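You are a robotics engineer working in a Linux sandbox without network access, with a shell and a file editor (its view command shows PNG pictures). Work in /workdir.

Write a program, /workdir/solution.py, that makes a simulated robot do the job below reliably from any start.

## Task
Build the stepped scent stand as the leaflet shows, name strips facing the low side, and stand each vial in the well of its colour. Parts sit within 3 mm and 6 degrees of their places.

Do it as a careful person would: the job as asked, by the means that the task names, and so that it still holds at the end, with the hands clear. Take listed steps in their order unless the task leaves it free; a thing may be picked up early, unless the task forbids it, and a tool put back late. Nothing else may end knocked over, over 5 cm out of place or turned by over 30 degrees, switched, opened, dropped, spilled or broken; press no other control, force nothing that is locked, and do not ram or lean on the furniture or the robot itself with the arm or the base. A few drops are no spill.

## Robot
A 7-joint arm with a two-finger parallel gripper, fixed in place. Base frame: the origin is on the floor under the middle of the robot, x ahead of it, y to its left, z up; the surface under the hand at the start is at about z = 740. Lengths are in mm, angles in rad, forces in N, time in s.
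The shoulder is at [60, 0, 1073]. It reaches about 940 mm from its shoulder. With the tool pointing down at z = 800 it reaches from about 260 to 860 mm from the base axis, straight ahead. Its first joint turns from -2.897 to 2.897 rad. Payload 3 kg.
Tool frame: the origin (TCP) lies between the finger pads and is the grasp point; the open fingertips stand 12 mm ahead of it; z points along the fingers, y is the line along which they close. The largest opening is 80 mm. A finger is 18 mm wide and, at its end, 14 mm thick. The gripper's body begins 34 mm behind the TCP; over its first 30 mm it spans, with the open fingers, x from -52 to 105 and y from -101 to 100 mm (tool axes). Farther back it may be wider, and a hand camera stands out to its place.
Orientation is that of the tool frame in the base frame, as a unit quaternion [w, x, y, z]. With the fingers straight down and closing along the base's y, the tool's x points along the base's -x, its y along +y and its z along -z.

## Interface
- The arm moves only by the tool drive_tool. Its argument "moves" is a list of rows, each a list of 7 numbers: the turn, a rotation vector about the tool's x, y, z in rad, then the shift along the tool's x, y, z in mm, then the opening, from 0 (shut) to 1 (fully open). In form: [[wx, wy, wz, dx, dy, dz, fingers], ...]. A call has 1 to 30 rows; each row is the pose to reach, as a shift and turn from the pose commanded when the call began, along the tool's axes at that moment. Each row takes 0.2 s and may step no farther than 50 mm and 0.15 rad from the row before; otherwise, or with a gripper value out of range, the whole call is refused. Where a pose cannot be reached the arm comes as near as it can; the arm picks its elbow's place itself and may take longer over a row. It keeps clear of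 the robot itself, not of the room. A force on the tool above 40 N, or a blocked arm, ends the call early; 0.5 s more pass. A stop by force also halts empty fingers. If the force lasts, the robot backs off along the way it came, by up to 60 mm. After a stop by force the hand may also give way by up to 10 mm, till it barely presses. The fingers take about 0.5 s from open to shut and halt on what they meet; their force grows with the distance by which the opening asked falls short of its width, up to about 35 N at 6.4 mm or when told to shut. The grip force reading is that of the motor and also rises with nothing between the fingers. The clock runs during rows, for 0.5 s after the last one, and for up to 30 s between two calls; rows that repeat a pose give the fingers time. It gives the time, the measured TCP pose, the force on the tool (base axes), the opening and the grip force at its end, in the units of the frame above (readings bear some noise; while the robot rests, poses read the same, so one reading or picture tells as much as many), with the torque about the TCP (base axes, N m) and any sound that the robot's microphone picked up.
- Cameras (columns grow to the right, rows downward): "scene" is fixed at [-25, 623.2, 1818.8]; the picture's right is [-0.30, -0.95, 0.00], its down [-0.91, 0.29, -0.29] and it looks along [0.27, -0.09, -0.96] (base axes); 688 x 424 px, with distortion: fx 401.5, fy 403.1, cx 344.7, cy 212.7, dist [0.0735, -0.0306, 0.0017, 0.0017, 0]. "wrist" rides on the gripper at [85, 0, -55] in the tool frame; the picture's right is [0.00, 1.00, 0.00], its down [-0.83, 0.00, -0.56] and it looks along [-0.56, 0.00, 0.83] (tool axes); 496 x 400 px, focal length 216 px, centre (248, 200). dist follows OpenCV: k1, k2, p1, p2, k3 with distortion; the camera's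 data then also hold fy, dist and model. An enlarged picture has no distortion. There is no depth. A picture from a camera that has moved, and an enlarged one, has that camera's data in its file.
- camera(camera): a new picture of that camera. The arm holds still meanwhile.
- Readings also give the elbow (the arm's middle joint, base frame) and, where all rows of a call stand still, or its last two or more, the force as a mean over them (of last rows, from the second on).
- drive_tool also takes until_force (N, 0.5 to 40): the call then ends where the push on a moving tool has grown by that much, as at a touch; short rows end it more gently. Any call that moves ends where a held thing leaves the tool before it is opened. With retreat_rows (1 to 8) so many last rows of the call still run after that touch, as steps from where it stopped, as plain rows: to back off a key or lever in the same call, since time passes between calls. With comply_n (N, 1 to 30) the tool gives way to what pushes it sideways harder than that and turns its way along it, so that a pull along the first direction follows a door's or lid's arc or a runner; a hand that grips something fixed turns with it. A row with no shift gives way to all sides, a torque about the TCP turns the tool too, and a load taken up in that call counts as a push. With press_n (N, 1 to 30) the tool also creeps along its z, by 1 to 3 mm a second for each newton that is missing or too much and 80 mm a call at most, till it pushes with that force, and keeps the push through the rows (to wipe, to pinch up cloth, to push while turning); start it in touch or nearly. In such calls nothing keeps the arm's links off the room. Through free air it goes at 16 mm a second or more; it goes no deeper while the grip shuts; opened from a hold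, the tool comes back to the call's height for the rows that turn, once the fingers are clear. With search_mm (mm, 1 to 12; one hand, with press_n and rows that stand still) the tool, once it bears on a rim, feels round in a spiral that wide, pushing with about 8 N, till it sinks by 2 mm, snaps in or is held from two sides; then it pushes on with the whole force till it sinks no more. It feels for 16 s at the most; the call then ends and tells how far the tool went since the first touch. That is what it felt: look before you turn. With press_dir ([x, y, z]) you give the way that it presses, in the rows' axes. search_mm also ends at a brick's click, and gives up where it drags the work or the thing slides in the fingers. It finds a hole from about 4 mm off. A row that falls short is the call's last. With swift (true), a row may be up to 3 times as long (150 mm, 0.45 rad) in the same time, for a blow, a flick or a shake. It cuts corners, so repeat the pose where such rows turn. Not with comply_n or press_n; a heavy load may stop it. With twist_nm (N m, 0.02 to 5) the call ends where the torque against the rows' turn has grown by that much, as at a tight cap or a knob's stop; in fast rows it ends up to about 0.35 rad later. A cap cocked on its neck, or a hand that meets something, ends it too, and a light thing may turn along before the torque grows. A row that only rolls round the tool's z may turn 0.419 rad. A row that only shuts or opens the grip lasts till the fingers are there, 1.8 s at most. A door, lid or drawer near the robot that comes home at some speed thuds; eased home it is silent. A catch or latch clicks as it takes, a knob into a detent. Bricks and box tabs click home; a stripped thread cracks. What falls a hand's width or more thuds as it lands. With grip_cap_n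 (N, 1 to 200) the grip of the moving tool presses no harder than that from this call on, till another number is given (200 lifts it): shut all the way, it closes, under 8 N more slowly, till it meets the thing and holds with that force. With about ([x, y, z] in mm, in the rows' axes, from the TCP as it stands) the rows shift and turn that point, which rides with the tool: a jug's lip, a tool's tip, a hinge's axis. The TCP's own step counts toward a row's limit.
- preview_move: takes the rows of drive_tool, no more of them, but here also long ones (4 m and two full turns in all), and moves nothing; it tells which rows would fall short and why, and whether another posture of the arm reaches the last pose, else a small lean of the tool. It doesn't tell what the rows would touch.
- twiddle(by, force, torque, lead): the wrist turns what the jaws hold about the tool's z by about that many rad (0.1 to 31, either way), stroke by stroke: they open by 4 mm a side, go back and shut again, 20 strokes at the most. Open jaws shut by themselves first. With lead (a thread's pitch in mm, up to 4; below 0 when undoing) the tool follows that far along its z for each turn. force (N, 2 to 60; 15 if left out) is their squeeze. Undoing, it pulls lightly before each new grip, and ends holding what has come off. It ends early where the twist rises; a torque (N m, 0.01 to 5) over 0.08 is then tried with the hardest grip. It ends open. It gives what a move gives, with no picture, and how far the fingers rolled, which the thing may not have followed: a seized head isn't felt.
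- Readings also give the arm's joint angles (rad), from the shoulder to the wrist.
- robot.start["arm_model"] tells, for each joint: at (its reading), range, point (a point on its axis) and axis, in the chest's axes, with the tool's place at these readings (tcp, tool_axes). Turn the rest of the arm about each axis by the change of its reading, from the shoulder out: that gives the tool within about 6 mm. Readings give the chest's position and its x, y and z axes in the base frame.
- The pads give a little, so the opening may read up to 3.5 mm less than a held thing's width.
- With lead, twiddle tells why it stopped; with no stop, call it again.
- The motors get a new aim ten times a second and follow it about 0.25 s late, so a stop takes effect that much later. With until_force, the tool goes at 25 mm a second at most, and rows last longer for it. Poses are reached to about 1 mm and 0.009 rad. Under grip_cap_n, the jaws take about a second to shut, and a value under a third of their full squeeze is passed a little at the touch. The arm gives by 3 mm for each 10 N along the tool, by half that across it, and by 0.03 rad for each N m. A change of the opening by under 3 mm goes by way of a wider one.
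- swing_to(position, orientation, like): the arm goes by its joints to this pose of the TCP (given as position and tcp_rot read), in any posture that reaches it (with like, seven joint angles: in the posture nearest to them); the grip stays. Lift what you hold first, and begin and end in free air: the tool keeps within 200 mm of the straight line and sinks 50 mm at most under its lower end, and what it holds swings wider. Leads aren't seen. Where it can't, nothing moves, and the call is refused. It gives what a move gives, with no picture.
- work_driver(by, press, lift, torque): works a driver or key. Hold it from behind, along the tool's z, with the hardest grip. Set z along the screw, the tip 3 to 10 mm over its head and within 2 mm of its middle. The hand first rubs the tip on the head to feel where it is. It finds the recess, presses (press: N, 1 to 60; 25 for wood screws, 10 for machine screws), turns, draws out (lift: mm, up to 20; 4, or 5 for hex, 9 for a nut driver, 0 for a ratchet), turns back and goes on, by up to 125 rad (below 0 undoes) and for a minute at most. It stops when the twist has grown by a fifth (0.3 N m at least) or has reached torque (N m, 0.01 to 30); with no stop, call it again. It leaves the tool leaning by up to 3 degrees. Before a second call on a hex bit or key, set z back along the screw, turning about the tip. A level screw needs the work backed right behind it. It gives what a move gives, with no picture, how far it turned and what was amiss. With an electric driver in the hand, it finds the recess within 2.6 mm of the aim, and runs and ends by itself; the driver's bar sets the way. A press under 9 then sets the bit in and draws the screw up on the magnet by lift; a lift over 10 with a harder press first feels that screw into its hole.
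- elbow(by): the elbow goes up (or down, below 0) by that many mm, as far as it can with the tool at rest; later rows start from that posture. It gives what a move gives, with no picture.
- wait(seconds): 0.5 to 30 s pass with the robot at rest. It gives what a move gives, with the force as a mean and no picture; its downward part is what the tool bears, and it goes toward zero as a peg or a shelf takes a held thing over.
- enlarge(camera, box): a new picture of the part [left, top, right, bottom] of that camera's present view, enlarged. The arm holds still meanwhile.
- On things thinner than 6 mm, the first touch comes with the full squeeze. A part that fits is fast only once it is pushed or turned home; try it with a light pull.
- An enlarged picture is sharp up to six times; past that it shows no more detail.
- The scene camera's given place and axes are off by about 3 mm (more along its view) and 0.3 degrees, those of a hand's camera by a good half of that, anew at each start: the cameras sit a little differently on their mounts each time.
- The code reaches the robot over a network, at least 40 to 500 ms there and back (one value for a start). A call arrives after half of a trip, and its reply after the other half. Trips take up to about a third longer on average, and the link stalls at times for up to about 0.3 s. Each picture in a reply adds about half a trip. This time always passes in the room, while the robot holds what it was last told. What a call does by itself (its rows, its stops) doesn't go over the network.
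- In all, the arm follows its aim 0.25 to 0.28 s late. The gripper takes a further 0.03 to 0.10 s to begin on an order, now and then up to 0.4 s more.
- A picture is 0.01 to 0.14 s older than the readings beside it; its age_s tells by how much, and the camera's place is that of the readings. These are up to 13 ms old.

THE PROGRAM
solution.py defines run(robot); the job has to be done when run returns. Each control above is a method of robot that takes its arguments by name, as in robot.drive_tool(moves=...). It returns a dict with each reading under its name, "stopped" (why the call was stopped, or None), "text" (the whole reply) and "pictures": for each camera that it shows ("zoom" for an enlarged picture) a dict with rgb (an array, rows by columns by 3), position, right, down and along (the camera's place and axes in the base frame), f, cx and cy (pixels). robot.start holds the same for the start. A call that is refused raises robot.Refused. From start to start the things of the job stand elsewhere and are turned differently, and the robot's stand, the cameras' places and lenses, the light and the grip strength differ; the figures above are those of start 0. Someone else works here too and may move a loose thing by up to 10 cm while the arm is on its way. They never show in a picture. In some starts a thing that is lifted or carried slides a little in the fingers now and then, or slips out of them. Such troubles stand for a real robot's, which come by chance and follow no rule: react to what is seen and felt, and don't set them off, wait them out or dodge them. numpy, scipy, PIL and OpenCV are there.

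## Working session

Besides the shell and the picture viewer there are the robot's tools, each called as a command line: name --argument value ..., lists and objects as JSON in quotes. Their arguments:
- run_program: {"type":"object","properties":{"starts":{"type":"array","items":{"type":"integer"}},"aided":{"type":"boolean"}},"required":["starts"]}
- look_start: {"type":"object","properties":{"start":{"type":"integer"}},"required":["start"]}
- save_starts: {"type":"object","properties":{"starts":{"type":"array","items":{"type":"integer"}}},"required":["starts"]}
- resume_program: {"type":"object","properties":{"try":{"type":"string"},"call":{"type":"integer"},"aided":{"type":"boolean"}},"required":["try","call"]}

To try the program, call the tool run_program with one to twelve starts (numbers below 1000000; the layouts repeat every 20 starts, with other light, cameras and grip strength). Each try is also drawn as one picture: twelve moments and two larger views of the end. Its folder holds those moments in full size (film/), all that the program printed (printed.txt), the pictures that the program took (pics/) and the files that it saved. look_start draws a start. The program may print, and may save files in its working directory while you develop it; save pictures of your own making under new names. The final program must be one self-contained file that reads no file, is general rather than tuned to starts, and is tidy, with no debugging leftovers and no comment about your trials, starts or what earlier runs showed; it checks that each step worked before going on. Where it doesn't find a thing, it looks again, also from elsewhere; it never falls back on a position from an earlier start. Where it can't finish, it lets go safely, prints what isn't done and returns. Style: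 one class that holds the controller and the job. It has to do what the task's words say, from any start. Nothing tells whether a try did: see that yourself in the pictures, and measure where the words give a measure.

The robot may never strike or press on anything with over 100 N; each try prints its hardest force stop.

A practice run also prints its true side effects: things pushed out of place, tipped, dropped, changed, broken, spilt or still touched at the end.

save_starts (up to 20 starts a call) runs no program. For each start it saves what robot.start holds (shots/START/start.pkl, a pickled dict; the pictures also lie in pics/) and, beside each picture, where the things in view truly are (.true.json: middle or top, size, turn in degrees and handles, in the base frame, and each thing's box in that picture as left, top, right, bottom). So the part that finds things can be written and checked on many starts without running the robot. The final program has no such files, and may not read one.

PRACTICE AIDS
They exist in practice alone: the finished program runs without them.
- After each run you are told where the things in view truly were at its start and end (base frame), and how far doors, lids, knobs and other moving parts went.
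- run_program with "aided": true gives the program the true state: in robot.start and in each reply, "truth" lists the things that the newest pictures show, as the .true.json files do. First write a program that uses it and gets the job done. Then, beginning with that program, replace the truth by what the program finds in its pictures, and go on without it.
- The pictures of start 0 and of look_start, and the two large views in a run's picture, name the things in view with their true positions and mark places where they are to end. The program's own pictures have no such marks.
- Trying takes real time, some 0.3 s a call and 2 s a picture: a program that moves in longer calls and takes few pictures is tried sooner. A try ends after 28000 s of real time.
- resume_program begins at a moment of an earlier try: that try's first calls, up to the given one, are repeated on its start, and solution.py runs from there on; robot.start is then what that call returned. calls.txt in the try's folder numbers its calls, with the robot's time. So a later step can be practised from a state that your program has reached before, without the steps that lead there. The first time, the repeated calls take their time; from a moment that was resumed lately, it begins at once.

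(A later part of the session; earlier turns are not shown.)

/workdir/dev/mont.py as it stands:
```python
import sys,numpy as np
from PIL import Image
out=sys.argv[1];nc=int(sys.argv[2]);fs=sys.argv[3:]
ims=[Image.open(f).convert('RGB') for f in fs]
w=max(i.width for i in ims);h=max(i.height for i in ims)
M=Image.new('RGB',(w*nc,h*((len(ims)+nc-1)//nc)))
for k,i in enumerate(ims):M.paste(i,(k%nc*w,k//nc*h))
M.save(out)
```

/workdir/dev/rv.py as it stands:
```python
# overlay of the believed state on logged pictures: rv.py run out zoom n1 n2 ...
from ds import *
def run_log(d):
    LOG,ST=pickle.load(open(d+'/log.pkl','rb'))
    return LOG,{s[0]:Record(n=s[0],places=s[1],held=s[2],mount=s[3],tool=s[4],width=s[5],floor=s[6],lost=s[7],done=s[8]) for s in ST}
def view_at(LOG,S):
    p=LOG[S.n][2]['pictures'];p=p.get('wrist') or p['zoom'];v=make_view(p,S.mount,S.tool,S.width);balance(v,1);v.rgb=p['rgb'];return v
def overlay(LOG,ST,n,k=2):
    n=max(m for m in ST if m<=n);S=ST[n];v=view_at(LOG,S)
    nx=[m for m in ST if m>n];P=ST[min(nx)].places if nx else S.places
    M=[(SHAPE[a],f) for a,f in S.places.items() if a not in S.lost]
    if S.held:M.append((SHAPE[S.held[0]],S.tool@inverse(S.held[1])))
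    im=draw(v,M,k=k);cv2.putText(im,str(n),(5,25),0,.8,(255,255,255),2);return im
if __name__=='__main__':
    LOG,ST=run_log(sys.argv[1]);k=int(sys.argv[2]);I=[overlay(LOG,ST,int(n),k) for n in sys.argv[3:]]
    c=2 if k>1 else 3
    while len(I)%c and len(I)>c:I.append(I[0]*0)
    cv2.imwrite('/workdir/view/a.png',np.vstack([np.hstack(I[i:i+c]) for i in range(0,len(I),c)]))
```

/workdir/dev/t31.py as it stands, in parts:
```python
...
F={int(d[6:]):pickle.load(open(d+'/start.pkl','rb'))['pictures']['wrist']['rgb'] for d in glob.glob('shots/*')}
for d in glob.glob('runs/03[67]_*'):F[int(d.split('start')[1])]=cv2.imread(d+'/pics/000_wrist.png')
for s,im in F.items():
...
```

View /workdir/runs/046_start347/film.png

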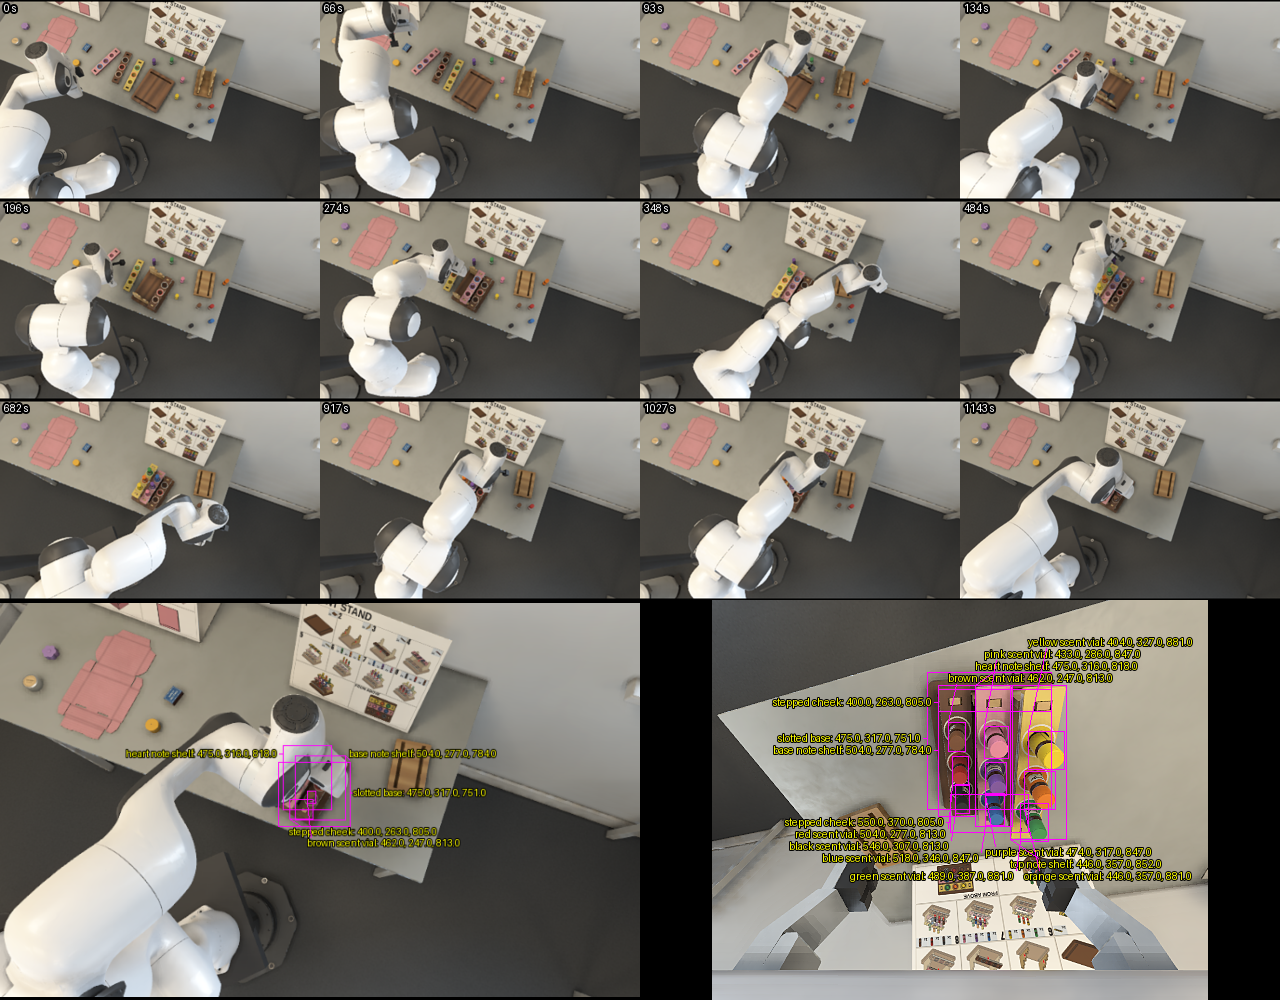

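```bash
cd /workdir && cat dev/pv.py; ls runs/046_start347/pics/*wrist.png | sed 's/.*\///;s/_wrist.png//' | tr '\n' ' '; echo; grep camera runs/046_start347/calls.txt | awk '{print $1}' | tr '\n' ' '; cat src/d_vision.py
```

```text
# views from a run's saved pictures
from rv import *
import glob
L=pickle.load(open('/workdir/dev/layouts.pkl','rb'))
S0=pickle.load(open('/workdir/shots/0/start.pkl','rb'))
def cam(p):
    g=pose(p['position']);g[:3,:3]=np.transpose([p['right'],p['down'],p['along']]);return g
C=inverse(cam(S0['pictures']['wrist']))@tool_of(S0)
def pic_views(d,count=None,blur=0):
    V=[]
    for f in sorted(glob.glob(d+'/pics/*wrist.json'))[1:][:count]:
        p=json.load(open(f));p['rgb']=cv2.imread(f[:-4]+'png')[...,::-1]
        if blur:p['rgb']=cv2.GaussianBlur(p['rgb'],(0,0),blur)
        v=make_view(p,pose(),cam(p)@C,80);balance(v,None);v.rgb=p['rgb'];V.append(v)
    return V
def truth(s):
    P={};ch=list(CHEEKS)
    for n,f in L[s%20]:
        n={'slotted base':'base','cheek rack':'rack'}.get(n,n.replace(' scent',''))
        if 'leaflet' in n:n='leaflet'
        if n=='stepped cheek':n=ch.pop()
        if n in KIT:P[n]=f
    return P
000 003 006 008 012 015 018 020 023 025 028 030 038 043 048 054 057 063 066 070 075 080 085 087 096 100 102 107 111 116 118 123 126 130 134 140 142 145 149 153 157 163 166 170 173 176 180 184 189 191 199 203 205 209 213 218 220 228 231 235 240 246 248 255 259 263 267 275 277 284 286 290 295 301 303 311 314 319 323 329 331 339 341 345 349 354 357 364 370 374 380 387 389 391 395 399 404 408 410 412 416 421 425 429 431 433 437 441 445 452 454 459 463 467 471 478 480 485 492 496 500 507 509 511 515 519 523 530 532 542 547 549 558 564 566 568 569 571 573 585 587 589 600 603 607 611 616 618 626 629 633 637 642 644 655 657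 661 665 669 671 678 681 683 686 
3 5 7 10 13 15 17 19 21 23 25 31 35 39 44 46 51 54 57 61 65 69 71 79 82 84 88 92 96 98 102 105 108 112 117 119 121 124 128 132 137 139 143 146 148 152 156 160 162 170 173 175 179 183 187 189 197 199 203 208 213 215 222 225 229 233 240 242 249 251 255 259 265 267 274 277 282 286 291 293 300 302 306 310 315 317 324 330 334 339 346 348 350 353 357 362 366 368 370 373 378 382 386 388 390 393 397 401 408 410 415 418 422 426 433 435 440 446 450 454 461 463 465 468 472 476 483 485 494 499 501 510 515 517 519 520 522 524 535 537 539 550 553 557 561 565 567 575 578 582 586 591 593 603 605 609 613 617 619 626 629 631 633 # ---------------------------------------------------------------- seeing

OPPONENT = np.float32([[0.33, 0.34, 0.33], [0.7, -0.7, 0], [0.45, 0.45, -0.9]])
FAINT_EDGE = 2.5  # grey levels per pixel
FINEST = 0.5  # offsets of edges count in pixels, or in this length where a pixel is smaller
ABSENT, DOUBTFUL, SURE, PLAIN = 0.15, 0.28, 0.4, 0.58  # shares of edges that the pictures bear out

# Expected errors of a pose: along and about the base axes, and in the fingers the tool's axes.
CLOSE, ROUGH = (2, 2, 0, 0, 0, 0.01), (6, 6, 0, 0, 0, 0.03)
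LOOSE, ASKEW = (2, 2, 2, 0.02, 0.02, 0.02), (5, 5, 6, 0.1, 0.1, 0.05)
FIRM, SLID = (0.7, 0.15, 0.7, 0.003, 0.01, 0.003), (4, 0.3, 4, 0.005, 0.1, 0.005)


def project(view, points):
    """Pixels and depths of points."""
    local = apply(inverse(view.camera), points)
    depth = local[..., 2].clip(1e-3)
    return local[..., :2] * view.f / depth[..., None] + view.centre, depth


def sample(image, pixels, blend=cv2.INTER_LINEAR):
    return cv2.remap(image, pixels.clip(-9, 9999).astype(np.float32), None, blend)


def make_view(picture, mount, tool, opening):
    """A picture with its camera's pose, its gradients and the pixels clear of the hand."""
    given = pose(picture["position"])
    given[:3, :3] = np.transpose([picture["right"], picture["down"], picture["along"]])
    view = Record(given=given, camera=given @ mount, f=picture["f"], tool=tool,
                  centre=np.array([picture["cx"], picture["cy"]]) - 0.5)
    view.raw = cv2.GaussianBlur(np.float32(picture["rgb"]), (0, 0), 0.7)
    view.clear = np.pad(np.ones(np.subtract(view.raw.shape[:2], 6), np.uint8), 3)
    for lump in fingers(round(opening)).lumps + HAND.lumps[:1]:
        cover(view.clear, view, apply(tool, lump[lump[:, 2] > -40]))
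    channels = view.raw @ OPPONENT.T
    view.slopes = [cv2.Scharr(channels, cv2.CV_32F, *way, scale=1 / 32) for way in ((1, 0), (0, 1))]
    return view


def light_grey(view, tint=None):
    """The colour of a view's light pixels; given the light's tint, of those that have it."""
    rgb = view.raw[view.clear > 0]
    untinted = rgb if tint is None else rgb / tint
    least, most = untinted.min(1), untinted.max(1)
    light = least >= 0.5 * np.percentile(least, 90)
    plain = light & (least > 0.8 * most)
    return np.median(rgb[light if tint is None or plain.sum() < 500 else plain], 0).clip(1)


def balance(view, tint):
    """Gives a view its colours, as multiples of its plain light grey."""
    view.colour, least = view.raw / light_grey(view, tint), view.raw.min(2)
    view.colour[(view.raw[..., 0] > 249) & (190 < least) & (least < 247), 0] *= 1.1  # clipped red


def cover(layer, view, points, margin=7):
    """Clears the part of a layer of a view that the points span."""
    pixels, depth = project(view, points)
    if (depth > 5).any():
        hull = cv2.convexHull(pixels[depth > 5].astype(np.int32))
        cv2.fillConvexPoly(layer, hull, 0)
        cv2.polylines(layer, [hull], True, 0, margin)


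def in_sight(view, points, blockers):
    """Which points the picture shows; blockers are pairs of body and pose."""
    pixels, depth = project(view, points)
    seen = (sample(view.clear, pixels[None], cv2.INTER_NEAREST)[0] > 0) & (depth > 35)
    eye = view.camera[:3, 3]
    rays = unit(points - eye)
    for solid, frame in blockers:
        middle = apply(frame, solid.centre) - eye
        near = seen & (middle @ middle - (rays @ middle) ** 2 < solid.radius ** 2)
        if near.any():
            seen[near] = ~hides(solid, frame, eye, points[near])
    return seen


def outline(shape, frame, eye):
    """A shape's edge samples that the eye does not merely graze, and its round parts' flanks."""
    x, y, _ = eye = apply(inverse(frame), eye)
    points = shape.edges[:, :3]
    edges = [shape.edges[outside(shape.body, points + 12 * unit(eye - points)) > 0.8]]
    for (radius, z), side in product(shape.drums if np.hypot(x, y) > 15 else [], (-1, 1)):
        angle = np.arctan2(y, x) + side * np.arccos(radius / np.hypot(x, y))
        edges.append([[radius * np.cos(angle), radius * np.sin(angle), z, 0, 0, 1]])
    edges = np.concatenate(edges)
    return apply(frame, edges[:, :3]), edges[:, 3:] @ frame[:3, :3].T


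def match_edges(view, members, blockers, floor, centre, spread):
    """Looks across each visible edge of the members (shape, pose) for edges in the picture.

    Gives, per sample, the offsets and strengths of the edges found, the sample's weight,
    and how its offset follows a twist of the members about the centre.
    """
    eye, axes = view.camera[:3, 3], view.camera[:3, :3]
    points, ways = map(np.vstack, zip(*[outline(*member, eye) for member in members]))
    seen = points[:, 2] > floor + 1.5
    if seen.any():
        seen &= in_sight(view, points, [(s.body, frame) for s, frame in members] + blockers)
    if not seen.any():
        return None
    points, ways = points[seen], ways[seen]
    pixels, depth = project(view, points)
    along = project(view, points + ways)[0] - pixels
    weight, along = norm(along).clip(0, 1), unit(along)
    across = along[:, ::-1] * (1, -1)
    pull = np.c_[across * view.f, -np.sum(across * (pixels - view.centre), 1)] @ axes.T
    pull /= depth[:, None]
    grain = (FINEST * view.f / depth).clip(1)[:, None]
    jacobian = np.hstack([pull, np.cross(points - centre, pull)]) / grain

    reach = np.ceil(np.clip(2.5 * norm(jacobian * spread).max() + 3, 4, 40))
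    offsets = np.arange(-reach, reach + 0.1, 0.5)
    probes = pixels[:, None] + offsets[:, None] * (grain * across)[:, None]
    gx, gy = (sample(slope, probes, cv2.INTER_CUBIC) for slope in view.slopes)
    total = np.sum(gx ** 2 + gy ** 2, 2)
    power = np.sum((gx * across[:, :1, None] + gy * across[:, 1:, None]) ** 2, 2)
    before, here, after = power[:, :-2], power[:, 1:-1], power[:, 2:]
    strength = (4 * power - 3 * total).clip(0) / (total + FAINT_EDGE ** 2)
    strength *= np.sqrt(power / (ndimage.maximum_filter1d(power, 13) + 1e-9))
    strength = strength[:, 1:-1] * (here > before) * (here >= after)
    where = offsets[1:-1] + 0.25 * (after - before) / (2 * here - before - after).clip(1e-6)
    best = np.argsort(-strength, 1)[:, :8]
    return (np.take_along_axis(where, best, 1).clip(-99, 99), np.take_along_axis(strength, best, 1),
            weight, jacobian)


def pull_of_edges(where, strength, weight, moved, blur):
    """Each sample's offset to its likeliest edge, and how far to trust that."""
    vote = strength * np.exp(-0.5 * ((where - moved[:, None]) / blur) ** 2)
    return where[np.arange(len(where)), vote.argmax(1)], vote.max(1) * weight


def fit(members, views, blockers, floor, spread, rounds=2):
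    """Moves the members as one onto their edges in the views.

    spread holds the expected errors along and about the base axes. Gives the motion,
    the share of the visible edges that the pictures bear out, and their amount.
    """
    spread = np.array(spread, float) + 1e-6
    centre = apply(members[0][1], members[0][0].body.centre)
    chance = np.random.default_rng(0)
    twist = np.zeros(6)
    result = Record(motion=pose(), score=0.0, amount=0.0)
    for lap in range(rounds):
        moved = [(shape, nudge(twist, centre) @ frame) for shape, frame in members]
        found = [match_edges(view, moved, blockers, floor, centre, spread / (1 + 2 * lap))
                 for view in views]
        if not any(found):
            break
        where, strength, weight, jacobian = map(np.concatenate, zip(*filter(None, found)))
        step = np.zeros(6)
        scatter = np.median(norm(jacobian * spread))
        some = chance.permutation(len(where))[:200]
        for scale in (1.2, 0.6, 0.3) if lap == 0 and scatter > 0.7 else ():
            trials = step + np.vstack([np.zeros(6), chance.normal(size=(300, 6))]) * spread * scale
            miss = np.float32(where[some]) - np.float32(trials @ jacobian[some].T)[..., None]
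            blur = max(1, 0.3 * scale * float(scatter))
            votes = strength[some] * np.exp(-0.5 * (miss / blur) ** 2)
            step = trials[np.argmax(votes.max(2) @ weight[some] / weight[some].sum()
                                    - 0.003 * np.sum((trials / spread) ** 2, 1))]
        for blur in (1.5, 1.5, 1.2, 1.2, 1.0, 1.0, 0.8, 0.8):
            offset, trust = pull_of_edges(where, strength, weight, jacobian @ step, blur)
            step = np.linalg.solve(jacobian.T * trust @ jacobian + np.diag(spread ** -2),
                                   jacobian.T @ (trust * offset) - twist / spread ** 2)
        twist += step
        result = Record(motion=nudge(twist, centre), score=trust.sum() / weight.sum(),
                        amount=weight.sum())
    return result


def weight_of_evidence(found):
    return found.score * found.amount ** 0.2


def ring_masked(place, views, blockers):
    """From -1 to 1, how far the ring round a well is hidden where a vial in it would hide it."""
    bare, masked = (fit([(WELL_RING, place)], views, blockers + vial, -np.inf, (1, 1, 0, 0, 0, 0))
                    for vial in ([], [(VIAL.body, place)]))
    behind = max(bare.amount - masked.amount, 0)
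    shown = np.clip(bare.score * bare.amount - masked.score * masked.amount, 0, behind)
    return (masked.score * behind - 2 * shown) / (behind + 10)


def fit_in_hand(shape, frame, view, blockers, down):
    """The motion of a part between the fingers, from a view given in the tool's frame.

    Any motion but a slide downward has to be borne out the better, the larger it is.
    """
    def refit(start, *spreads):
        for spread in spreads:
            found = fit([(shape, start @ frame)], [view], blockers, -np.inf, spread, 3)
            start = found.motion = found.motion @ start
        return found

    def credit(found):
        shift = found.motion[:3, 3]
        oddness = norm(shift - max(shift @ down, 0) * down) / 30 + norm(turn_of(found.motion))
        return weight_of_evidence(found) / (1 + oddness)

    firm = refit(pose(), FIRM)
    slides = [*product((0, 7, 14, 21), (0, -5, 5, -12, 12)), (0, -20), (0, 20)]
    slid = max((refit(pose(drop * down * (1, 0, 1), swing * DEG * Y), SLID, FIRM)
                for drop, swing in slides), key=credit)
    found = slid if credit(slid) > 1.05 * credit(firm) else firm
    return found.motion if found.amount > 45 and found.score > DOUBTFUL else pose()


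def calibrate(members, views, blockers, floor, mount):
    """One step of fitting the camera's mount to the finger pads and to things on the table.

    Gives the new mount, the table's rise and each member's motion.
    """
    spread = np.array([3] * 3 + [0.01] * 3 + [10] + [5, 5, 0.05] * len(members))
    normal, target = np.diag(spread ** -2), np.zeros(len(spread))
    target[:6] = -np.r_[mount[:3, 3], turn_of(mount)] / spread[:6] ** 2
    sights = [(i, member, view) for (i, member), view in product(enumerate(members), views)]
    sights += [(None, (PADS, view.tool), Record(**{**vars(view), "clear": view.clear | 1}))
               for view in views]
    for i, (shape, frame), view in sights:
        alone = fit([(shape, frame)], [view], blockers, floor, (2, 2, 2, 0, 0, 0.005), rounds=1)
        moved = alone.motion @ frame
        centre, eye, axes = frame[:3, 3], view.camera[:3, 3], view.camera[:3, :3]
        found = match_edges(view, [(shape, moved)], blockers, floor, centre, 0)
        if alone.score < 0.35 or alone.amount < 20 or not found:
            continue
        *edges, jacobian = found
        offset, trust = pull_of_edges(*edges, np.zeros(len(jacobian)), 0.8)
        offset += jacobian @ np.r_[moved[:3, 3] - centre, turn_of(alone.motion)]
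        rows = np.zeros((len(offset), len(spread)))
        rows[:, :3] = -jacobian[:, :3] @ axes
        rows[:, 3:6] = -(jacobian[:, 3:] + np.cross(centre - eye, jacobian[:, :3])) @ axes
        if i is not None:
            rows[:, [7 + 3 * i, 8 + 3 * i, 6, 9 + 3 * i]] = jacobian[:, [0, 1, 2, 5]]
        normal += rows.T * trust @ rows
        target += rows.T @ (trust * offset)
    step = np.linalg.solve(normal, target)
    motions = [nudge(np.array([x, y, step[6], 0, 0, yaw]), frame[:3, 3])
               for (x, y, yaw), (_, frame) in zip(step[7:].reshape(-1, 3), members)]
    return mount @ pose(step[:3], step[3:6]), step[6], motions


def colours_at(points, views, blockers):
    """The colours that the views show at the points."""
    seen = [sample(view.colour, project(view, points)[0][None])[0][in_sight(view, points, blockers)]
            for view in views]
    return np.vstack(seen)


def is_paint(image, paint):
    hue, leeway, least, most, darkest, lightest = PAINTS[paint]
    h, s, v = cv2.split(cv2.cvtColor(image, cv2.COLOR_RGB2HSV))
    return ((abs((h - hue + 180) % 360 - 180) <= leeway) & (least <= s) & (s <= most)
            & (darkest <= v) & (v <= lightest))


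def paint_share(colours, paint):
    return is_paint(colours[None], paint).mean() if len(colours) else 0.0


def stray_paint(view, paint, things):
    """Per pixel, 1 for paint that the things (body, pose, paint) do not account for.

    Elsewhere it is 0 on things of a like colour, -0.5 on other things and -1 beside them.
    """
    telling, bare = view.clear.copy(), view.clear.copy()
    for solid, frame, own in things:
        for lump in solid.lumps:
            cover(bare, view, apply(frame, lump))
            if own == paint or {own, paint} <= {"brown", "beech"}:
                cover(telling, view, apply(frame, lump))
    painted = is_paint(view.colour, "deep black" if paint == "black" else paint) * telling
    painted = cv2.morphologyEx(painted, cv2.MORPH_OPEN, np.ones((3, 3)))
    painted = cv2.morphologyEx(painted, cv2.MORPH_CLOSE, np.ones((13, 13)))
    return cv2.GaussianBlur(np.where(painted, 1, np.float32(bare + telling) / -2), (0, 0), 2)


def tumble(shape, views, layers, low, high, count=30):
    """Poses, turned anyhow between two corners, that lay a shape on the views' stray paint."""
    def cover_of(points):
        return sum(sample(layer, project(view, points)[0])
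                   for view, layer in zip(views, layers)).mean(1)

    def scored(frames):
        points = probes @ frames[:, :3, :3].transpose(0, 2, 1) + frames[:, None, :3, 3]
        return cover_of(points) - (low[2] - points[..., 2].min(1)).clip(0) / 20

    def jolts(number, shift, turn):
        frames = np.tile(pose(), (number, 1, 1))
        frames[:, :3, :3] = Rotation.from_rotvec(chance.normal(0, turn, (number, 3))).as_matrix()
        frames[:, :3, 3] = chance.normal(0, shift, (number, 3))
        return frames

    chance, solid = np.random.default_rng(0), shape.body
    probes = 0.9 * (chance.permutation(solid.points)[:50] - solid.centre)
    seeds = chance.uniform(low, high, (8, 30000, 1, 3))
    seeds = seeds.reshape(-1, 3)[np.argsort(np.concatenate([cover_of(s) for s in seeds]))[-100:]]
    frames = jolts(6000, solid.radius / 4, 3)
    frames[:, :3, 3] += np.tile(seeds, (60, 1))
    frames = frames[np.argsort(scored(frames))[-2 * count:]]
    for shift in (12, 12, 8, 8, 6, 4, 3, 2):
        trials = frames[:, None] @ np.concatenate([[pose()], jolts(50, shift, shift / 40)])
        best = scored(trials.reshape(-1, 4, 4)).reshape(len(frames), -1).argmax(1)
        frames = trials[np.arange(len(frames)), best]
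    return list(frames[np.argsort(-scored(frames))[:count]] @ pose(-solid.centre))


def overlap(shape, frame, views, layers):
    """How far a shape's silhouettes coincide with the patches of stray paint that they touch."""
    both, either = 0, 1
    for view, layer in zip(views, layers):
        beside = view.clear.copy()
        for lump in shape.body.lumps:
            cover(beside, view, apply(frame, lump), margin=1)
        shadow = (view.clear > beside) & (abs(layer) > 0.02)
        if shadow.any():
            patches = cv2.connectedComponents(np.uint8(layer > 0.02))[1]
            paint = np.isin(patches, np.unique(patches[shadow])) & (patches > 0)
            both, either = both + np.sum(paint & shadow), either + np.sum(paint | shadow)
    return both / either


def lookalikes(shape):
    """Turns about a shape's middle and slides along it that change its outline little."""
    solid = shape.body
    along, *across = np.eye(3)[np.argsort(-np.ptp(solid.points, axis=0))]
    twists = [np.r_[0, 0, 0, quarters * np.pi / 2 * along] for quarters in (1, 2, 3)]
    twists += [np.r_[0, 0, 0, np.pi * axis] for axis in across]
    twists += [np.r_[share * solid.radius * along, 0, 0, 0]
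               for share in (-0.45, -0.3, -0.15, 0.15, 0.3, 0.45)]
    return [nudge(twist, solid.centre) for twist in twists]


def make_chart(views, low, high, cell=2.0):
    """A grid over the table on which the views are laid together, level by level."""
    size = [fft.next_fast_len(int(n)) for n in (np.array(high) - low) / cell]
    return Record(views=views, low=np.array(low, float), cell=cell, size=size, levels={})


def flatten(chart, view, image, z):
    """A picture laid on the chart at height z, and how much each cell of it counts."""
    plane = np.array([[chart.cell, 0, chart.low[0]], [0, chart.cell, chart.low[1]],
                      [0, 0, z], [0, 0, 1]])
    lens = np.array([[view.f, 0, view.centre[0]], [0, view.f, view.centre[1]], [0, 0, 1]])
    warp = lens @ inverse(view.camera)[:3] @ plane
    flat, clear = (cv2.warpPerspective(layer, warp, chart.size,
                                       flags=cv2.INTER_LINEAR | cv2.WARP_INVERSE_MAP)
                   for layer in (image, view.clear))
    columns, rows = (np.arange(n, dtype=np.float32) for n in chart.size)
    a, b, c = map(float, warp[2])
    depth = a * columns + b * rows[:, None] + c
    detail = float(view.f ** 2 * max(view.camera[2, 3] - z, 1)) / depth.clip(30) ** 3
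    return flat, clear * (depth > 30) * detail.clip(0, 0.5)


def edge_map(chart, z):
    """Edges that the views agree on at height z: unit numbers with twice the edge's angle."""
    if z not in chart.levels:
        total, weights = 0, 0.03
        for view in chart.views:
            flat, weight = flatten(chart, view, view.colour @ (160 * OPPONENT.T), z)
            gx, gy = (cv2.Scharr(flat, cv2.CV_32F, *way, scale=1 / 32) for way in ((1, 0), (0, 1)))
            xx, yy, xy = (cv2.transform(p, np.ones((1, 3))) for p in (gx * gx, gy * gy, gx * gy))
            total += (yy - xx - 2j * xy) * (weight / (xx + yy + 2 * FAINT_EDGE ** 2))
            weights += weight
        chart.levels[z] = fft.fft2(total / weights)
    return chart.levels[z]


def sweep(chart, shape, rest, floor, count=120):
    """The likeliest poses of a shape that rests in one way on a floor."""
    points, ways = outline(shape, rest, 1e4 * Z)
    shown = (abs(ways[:, 2]) < 0.5) & (points[:, 2] > 1.5)
    shown &= ~hides(shape.body, rest, 1e4 * Z, points)
    points, ways = points[shown], ways[shown]
    tall = points[:, 2].max() > 70
    if not tall:
        top = points[:, 2] > points[:, 2].max() - 12
        points, ways = points[top], ways[top]
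        points[:, 2] = np.median(points[:, 2])
    round_about = bool(shape.drums) and rest[2, 2] > 0.9
    radius = norm(points[:, :2]).max()
    best = np.full(chart.size[::-1], -1, np.float32)
    heading = np.zeros_like(best)
    for yaw in [0] if round_about else np.arange(0, 2 * np.pi, 2 * chart.cell / radius):
        turn = pose(turn=yaw * Z)
        cells = np.round(apply(turn, points)[:, :2] / chart.cell).astype(int) % chart.size
        twice = (apply(turn, ways) @ (1, 1j, 0)) ** 2
        spectrum = 0
        for z in np.unique(points[:, 2].round()):
            stencil = np.zeros(best.shape, np.complex64)
            level = points[:, 2].round() == z
            np.add.at(stencil, (cells[level, 1], cells[level, 0]), twice[level])
            spectrum += edge_map(chart, round(floor + z)) * fft.fft2(stencil).conj()
        score = fft.ifft2(spectrum).real
        heading[score > best] = yaw
        best = np.maximum(best, score)
    peaks = np.argwhere((best == ndimage.maximum_filter(best, 9)) & (best > 0.05 * len(points)))
    peaks = sorted(peaks, key=lambda peak: -best[tuple(peak)])[:count]
    return [pose((*(chart.low + peak[::-1] * chart.cell), floor), heading[tuple(peak)] * Z) @ rest
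            for peak in peaks]
```

```bash
cd /workdir && P=runs/046_start347/pics; python3 dev/mont.py view/m1.png 3 $P/437_wrist.png $P/441_wrist.png $P/445_wrist.png $P/611_wrist.png $P/616_wrist.png $P/618_wrist.png $P/626_wrist.png $P/657_wrist.png $P/671_wrist.png; cat runs/046_start347/printed.txt | head -3; sed -n 1,192p src/c_parts.py | grep -n -i -A22 "^VIAL"
```

```text
At the heart note shelf: not seen where it was: heart note shelf.
At the black vial: not seen where it was: black vial.
At the black vial: not seen where it was: black vial.
```

View /workdir/view/m1.png

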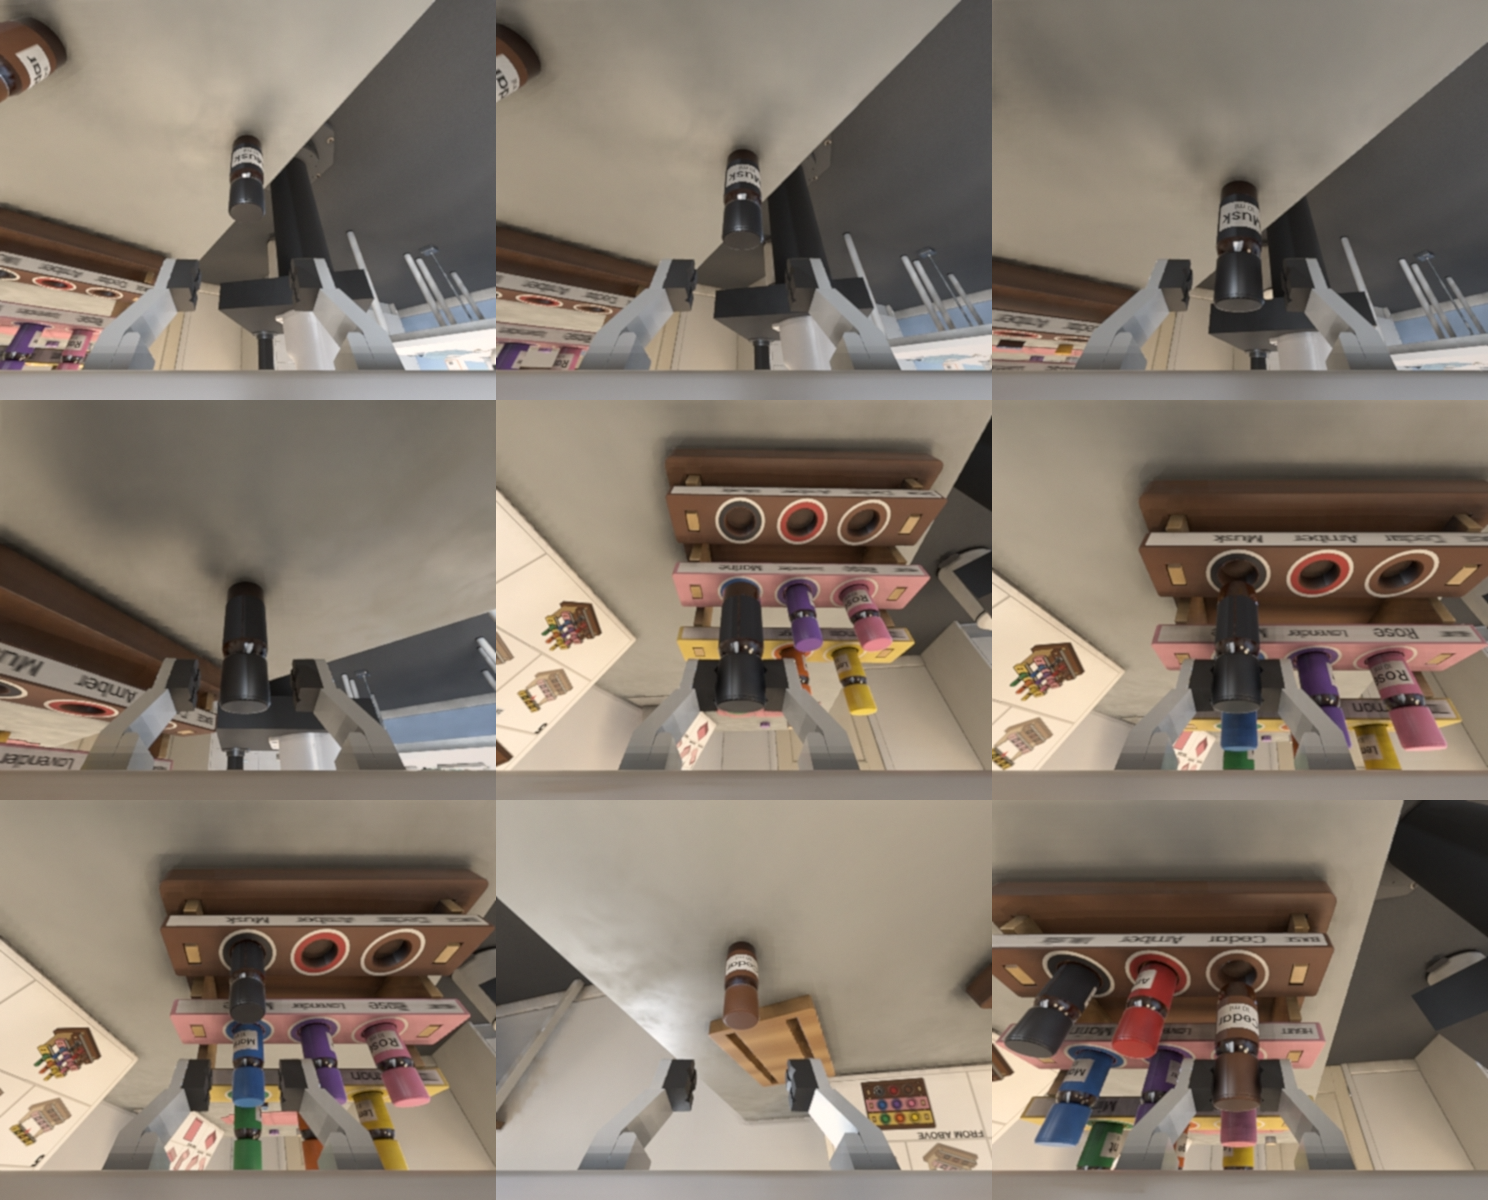

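```bash
cd /workdir && P=runs/046_start347/pics; python3 dev/mont.py view/m1.png 3 $P/523_wrist.png $P/530_wrist.png $P/532_wrist.png $P/542_wrist.png $P/547_wrist.png $P/549_wrist.png $P/585_wrist.png $P/589_wrist.png $P/600_wrist.png; sed -n 476,560p runs/046_start347/calls.txt | awk '{printf "%s %s %s; ",$1,$2,$4}'; grep -n -i "vial" src/c_parts.py; cat dev/tail.py
```

```text
476 830.2 camera; 477 831.6 drive_tool; 478 834.7 drive_tool; 479 835.7 elbow; 480 836.7 elbow; 481 837.6 elbow; 482 841.6 drive_tool; 483 841.8 camera; 484 845.6 drive_tool; 485 845.7 camera; 486 847.6 drive_tool; 487 848.5 drive_tool; 488 849.4 drive_tool; 489 851.2 drive_tool; 490 853.4 drive_tool; 491 870.3 drive_tool; 492 872.0 drive_tool; 493 874.6 drive_tool; 494 874.8 camera; 495 876.6 elbow; 496 877.6 elbow; 497 878.5 elbow; 498 881.2 drive_tool; 499 881.4 camera; 500 885.8 drive_tool; 501 885.9 camera; 502 887.8 drive_tool; 503 888.7 drive_tool; 504 889.5 drive_tool; 505 891.3 drive_tool; 506 893.6 drive_tool; 507 910.5 drive_tool; 508 912.1 drive_tool; 509 914.8 drive_tool; 510 915.0 camera; 511 916.9 drive_tool; 512 918.4 elbow; 513 923.6 drive_tool; 514 924.4 drive_tool; 515 924.6 camera; 516 927.7 drive_tool; 517 927.9 camera; 518 930.7 drive_tool; 519 930.9 camera; 520 937.8 camera; 521 943.0 drive_tool; 522 943.1 camera; 523 947.5 drive_tool; 524 947.6 camera; 525 949.6 drive_tool; 526 950.5 drive_tool; 527 951.4 drive_tool; 528 952.2 drive_tool; 529 953.1 drive_tool; 530 954.5 drive_tool; 531 956.8 drive_tool; 532 973.6 drive_tool; 533 975.3 drive_tool; 534 978.0 drive_tool; 535 978.1 camera; 536 984.1 drive_tool; 537 984.2 camera; 538 989.1 drive_tool; 539 989.3 camera; 540 991.1 drive_tool; 541 991.9 drive_tool; 542 992.8 drive_tool; 543 993.7 drive_tool; 544 994.5 drive_tool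; 545 995.4 drive_tool; 546 996.3 drive_tool; 547 998.8 drive_tool; 548 1000.1 drive_tool; 549 1002.0 drive_tool; 550 1002.1 camera; 551 1007.9 drive_tool; 552 1010.2 drive_tool; 553 1010.4 camera; 554 1012.1 drive_tool; 555 1013.0 drive_tool; 556 1013.8 drive_tool; 557 1014.0 camera; 558 1015.1 drive_tool; 559 1015.9 drive_tool; 560 1018.2 drive_tool; 130:def lying_vial_grasps():
142:def vial_shape():
153:    grasps += lying_vial_grasps()
171:SHELF, VIAL, LEAFLET = shelf_shape(), vial_shape(), leaflet_shape()
178:       **{f"{paint} vial": (VIAL, paint) for row in ROWS.values() for paint in row}}
189:            seats[f"{paint} vial"] = shelf, pose((x, 0, 16 - WELL_DEPTH))
import pickle as _pk, time as _tm, traceback as _tb, sys as _sys
np.set_printoptions(suppress=True, linewidth=200, precision=1)
_LOG = []; _F = open('dbg.txt', 'w'); _N = [0]
def D(*a): print(_N[0], *a, file=_F, flush=True)
class _Proxy:
    def __init__(s, r): s._r = r; s.start = r.start; s.Refused = r.Refused; _LOG.append(('start', {}, dict(r.start)))
    def __getattr__(s, k):
        def f(**kw):
            _N[0] += 1
            _LOG.append((k, kw, {})); r = getattr(s._r, k)(**kw); _LOG[-1] = (k, kw, r)
            if 'position' in r:
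                D('   .', k[:5], len(kw.get('moves', ())), {a: b for a, b in kw.items() if a != 'moves'} or '', r['position'], 'F', r['wrist_force'], 'w', r['width'], 'q', np.round(r['joint angles'], 2).tolist(), 't', r['time'], r['stopped'] or '', r.get('sound', '') or '')
            return r
        return f
def _d(m, c=None):
    c = np.zeros(3) if c is None else c
    return '%s %s' % (np.round(apply(m, c) - c, 1), np.round(turn_of(m) / DEG, 1))
_fih = fit_in_hand
def fit_in_hand(shape, frame, view, blockers, down):
    m = _fih(shape, frame, view, blockers, down); r = fit([(shape, m @ frame)], [view], blockers, -np.inf, FIRM)
    D('  fit <hand>' if norm(m[:3, 3]) < 2.5 and norm(turn_of(m)) < .04 else 'SLID', '%.2f %d' % (r.score, r.amount), _d(m))
    return m
_STATES = []
class _B(StandBuilder):
    def examine(s, name, guess, views, *a):
        r = super().examine(name, guess, views, *a)
        if r.amount > 10 and (r.score > .2 or len(views) < 2): D('  ex', _sys._getframe(1).f_code.co_name, name, r.pose[:3, 3], '%.2f %d' % (r.score, r.amount), 'paint %.2f/0' % s.painted([name], r.pose, views)[0], _d(r.motion, guess[:3, 3]))
        return r
    def picture(s):
        v = super().picture()
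        _STATES.append((_N[0], dict(s.places), s.held and (s.held.name, s.held.pose), s.mount, s.tool, s.width, s.floor, set(s.lost), set(s.done)))
        return v
    def reach_for(s, plan):
        D('TAKE', plan.name, 'DRAG' * plan.drags, 'cost %.1f' % plan.cost, plan.grasp.pose[:3, 3], 'tilt %.0f %.0f' % (tilt_of(plan.take.tool) / DEG, tilt_of(plan.put.tool) / DEG), 'open', plan.take.opening)
        return super().reach_for(plan)
    def put(s, *a):
        D('PUT', s.held.name, a[0][:3, 3] if a and a[0] is not None else 'seat'); return super().put(*a)
    def settle(s, t, *a):
        n = _N[0]; super().settle(t, *a); D('  settled', _N[0] - n, _d(s.tool @ inverse(t), t[:3, 3]))
    def lower(s, h, *a, **k):
        t = s.tool; r = super().lower(h, *a, **k); D('  lowered', r, 'over %.1f' % (s.tool[2, 3] - h), _d(s.tool @ inverse(t), t[:3, 3])); return r
    def find_kit(s, *a):
        super().find_kit(*a); D('SURVEY', 'lost', s.lost, 'mount', _d(s.mount), 'floor %.2f' % s.floor)
_print = print
def print(*a, **k):
    _print(*a, **k)
    if 'file' not in k: D('PRINT', *a)
def run(robot):
    t = _tm.time()
    try: _B(_Proxy(robot)).run()
    except Exception: print(_tb.format_exc()[-700:])
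    D('END real %.0f cpu %.0f' % (_tm.time() - t, _tm.process_time()))
    _pk.dump((_LOG, _STATES), open('log.pkl', 'wb'))
```

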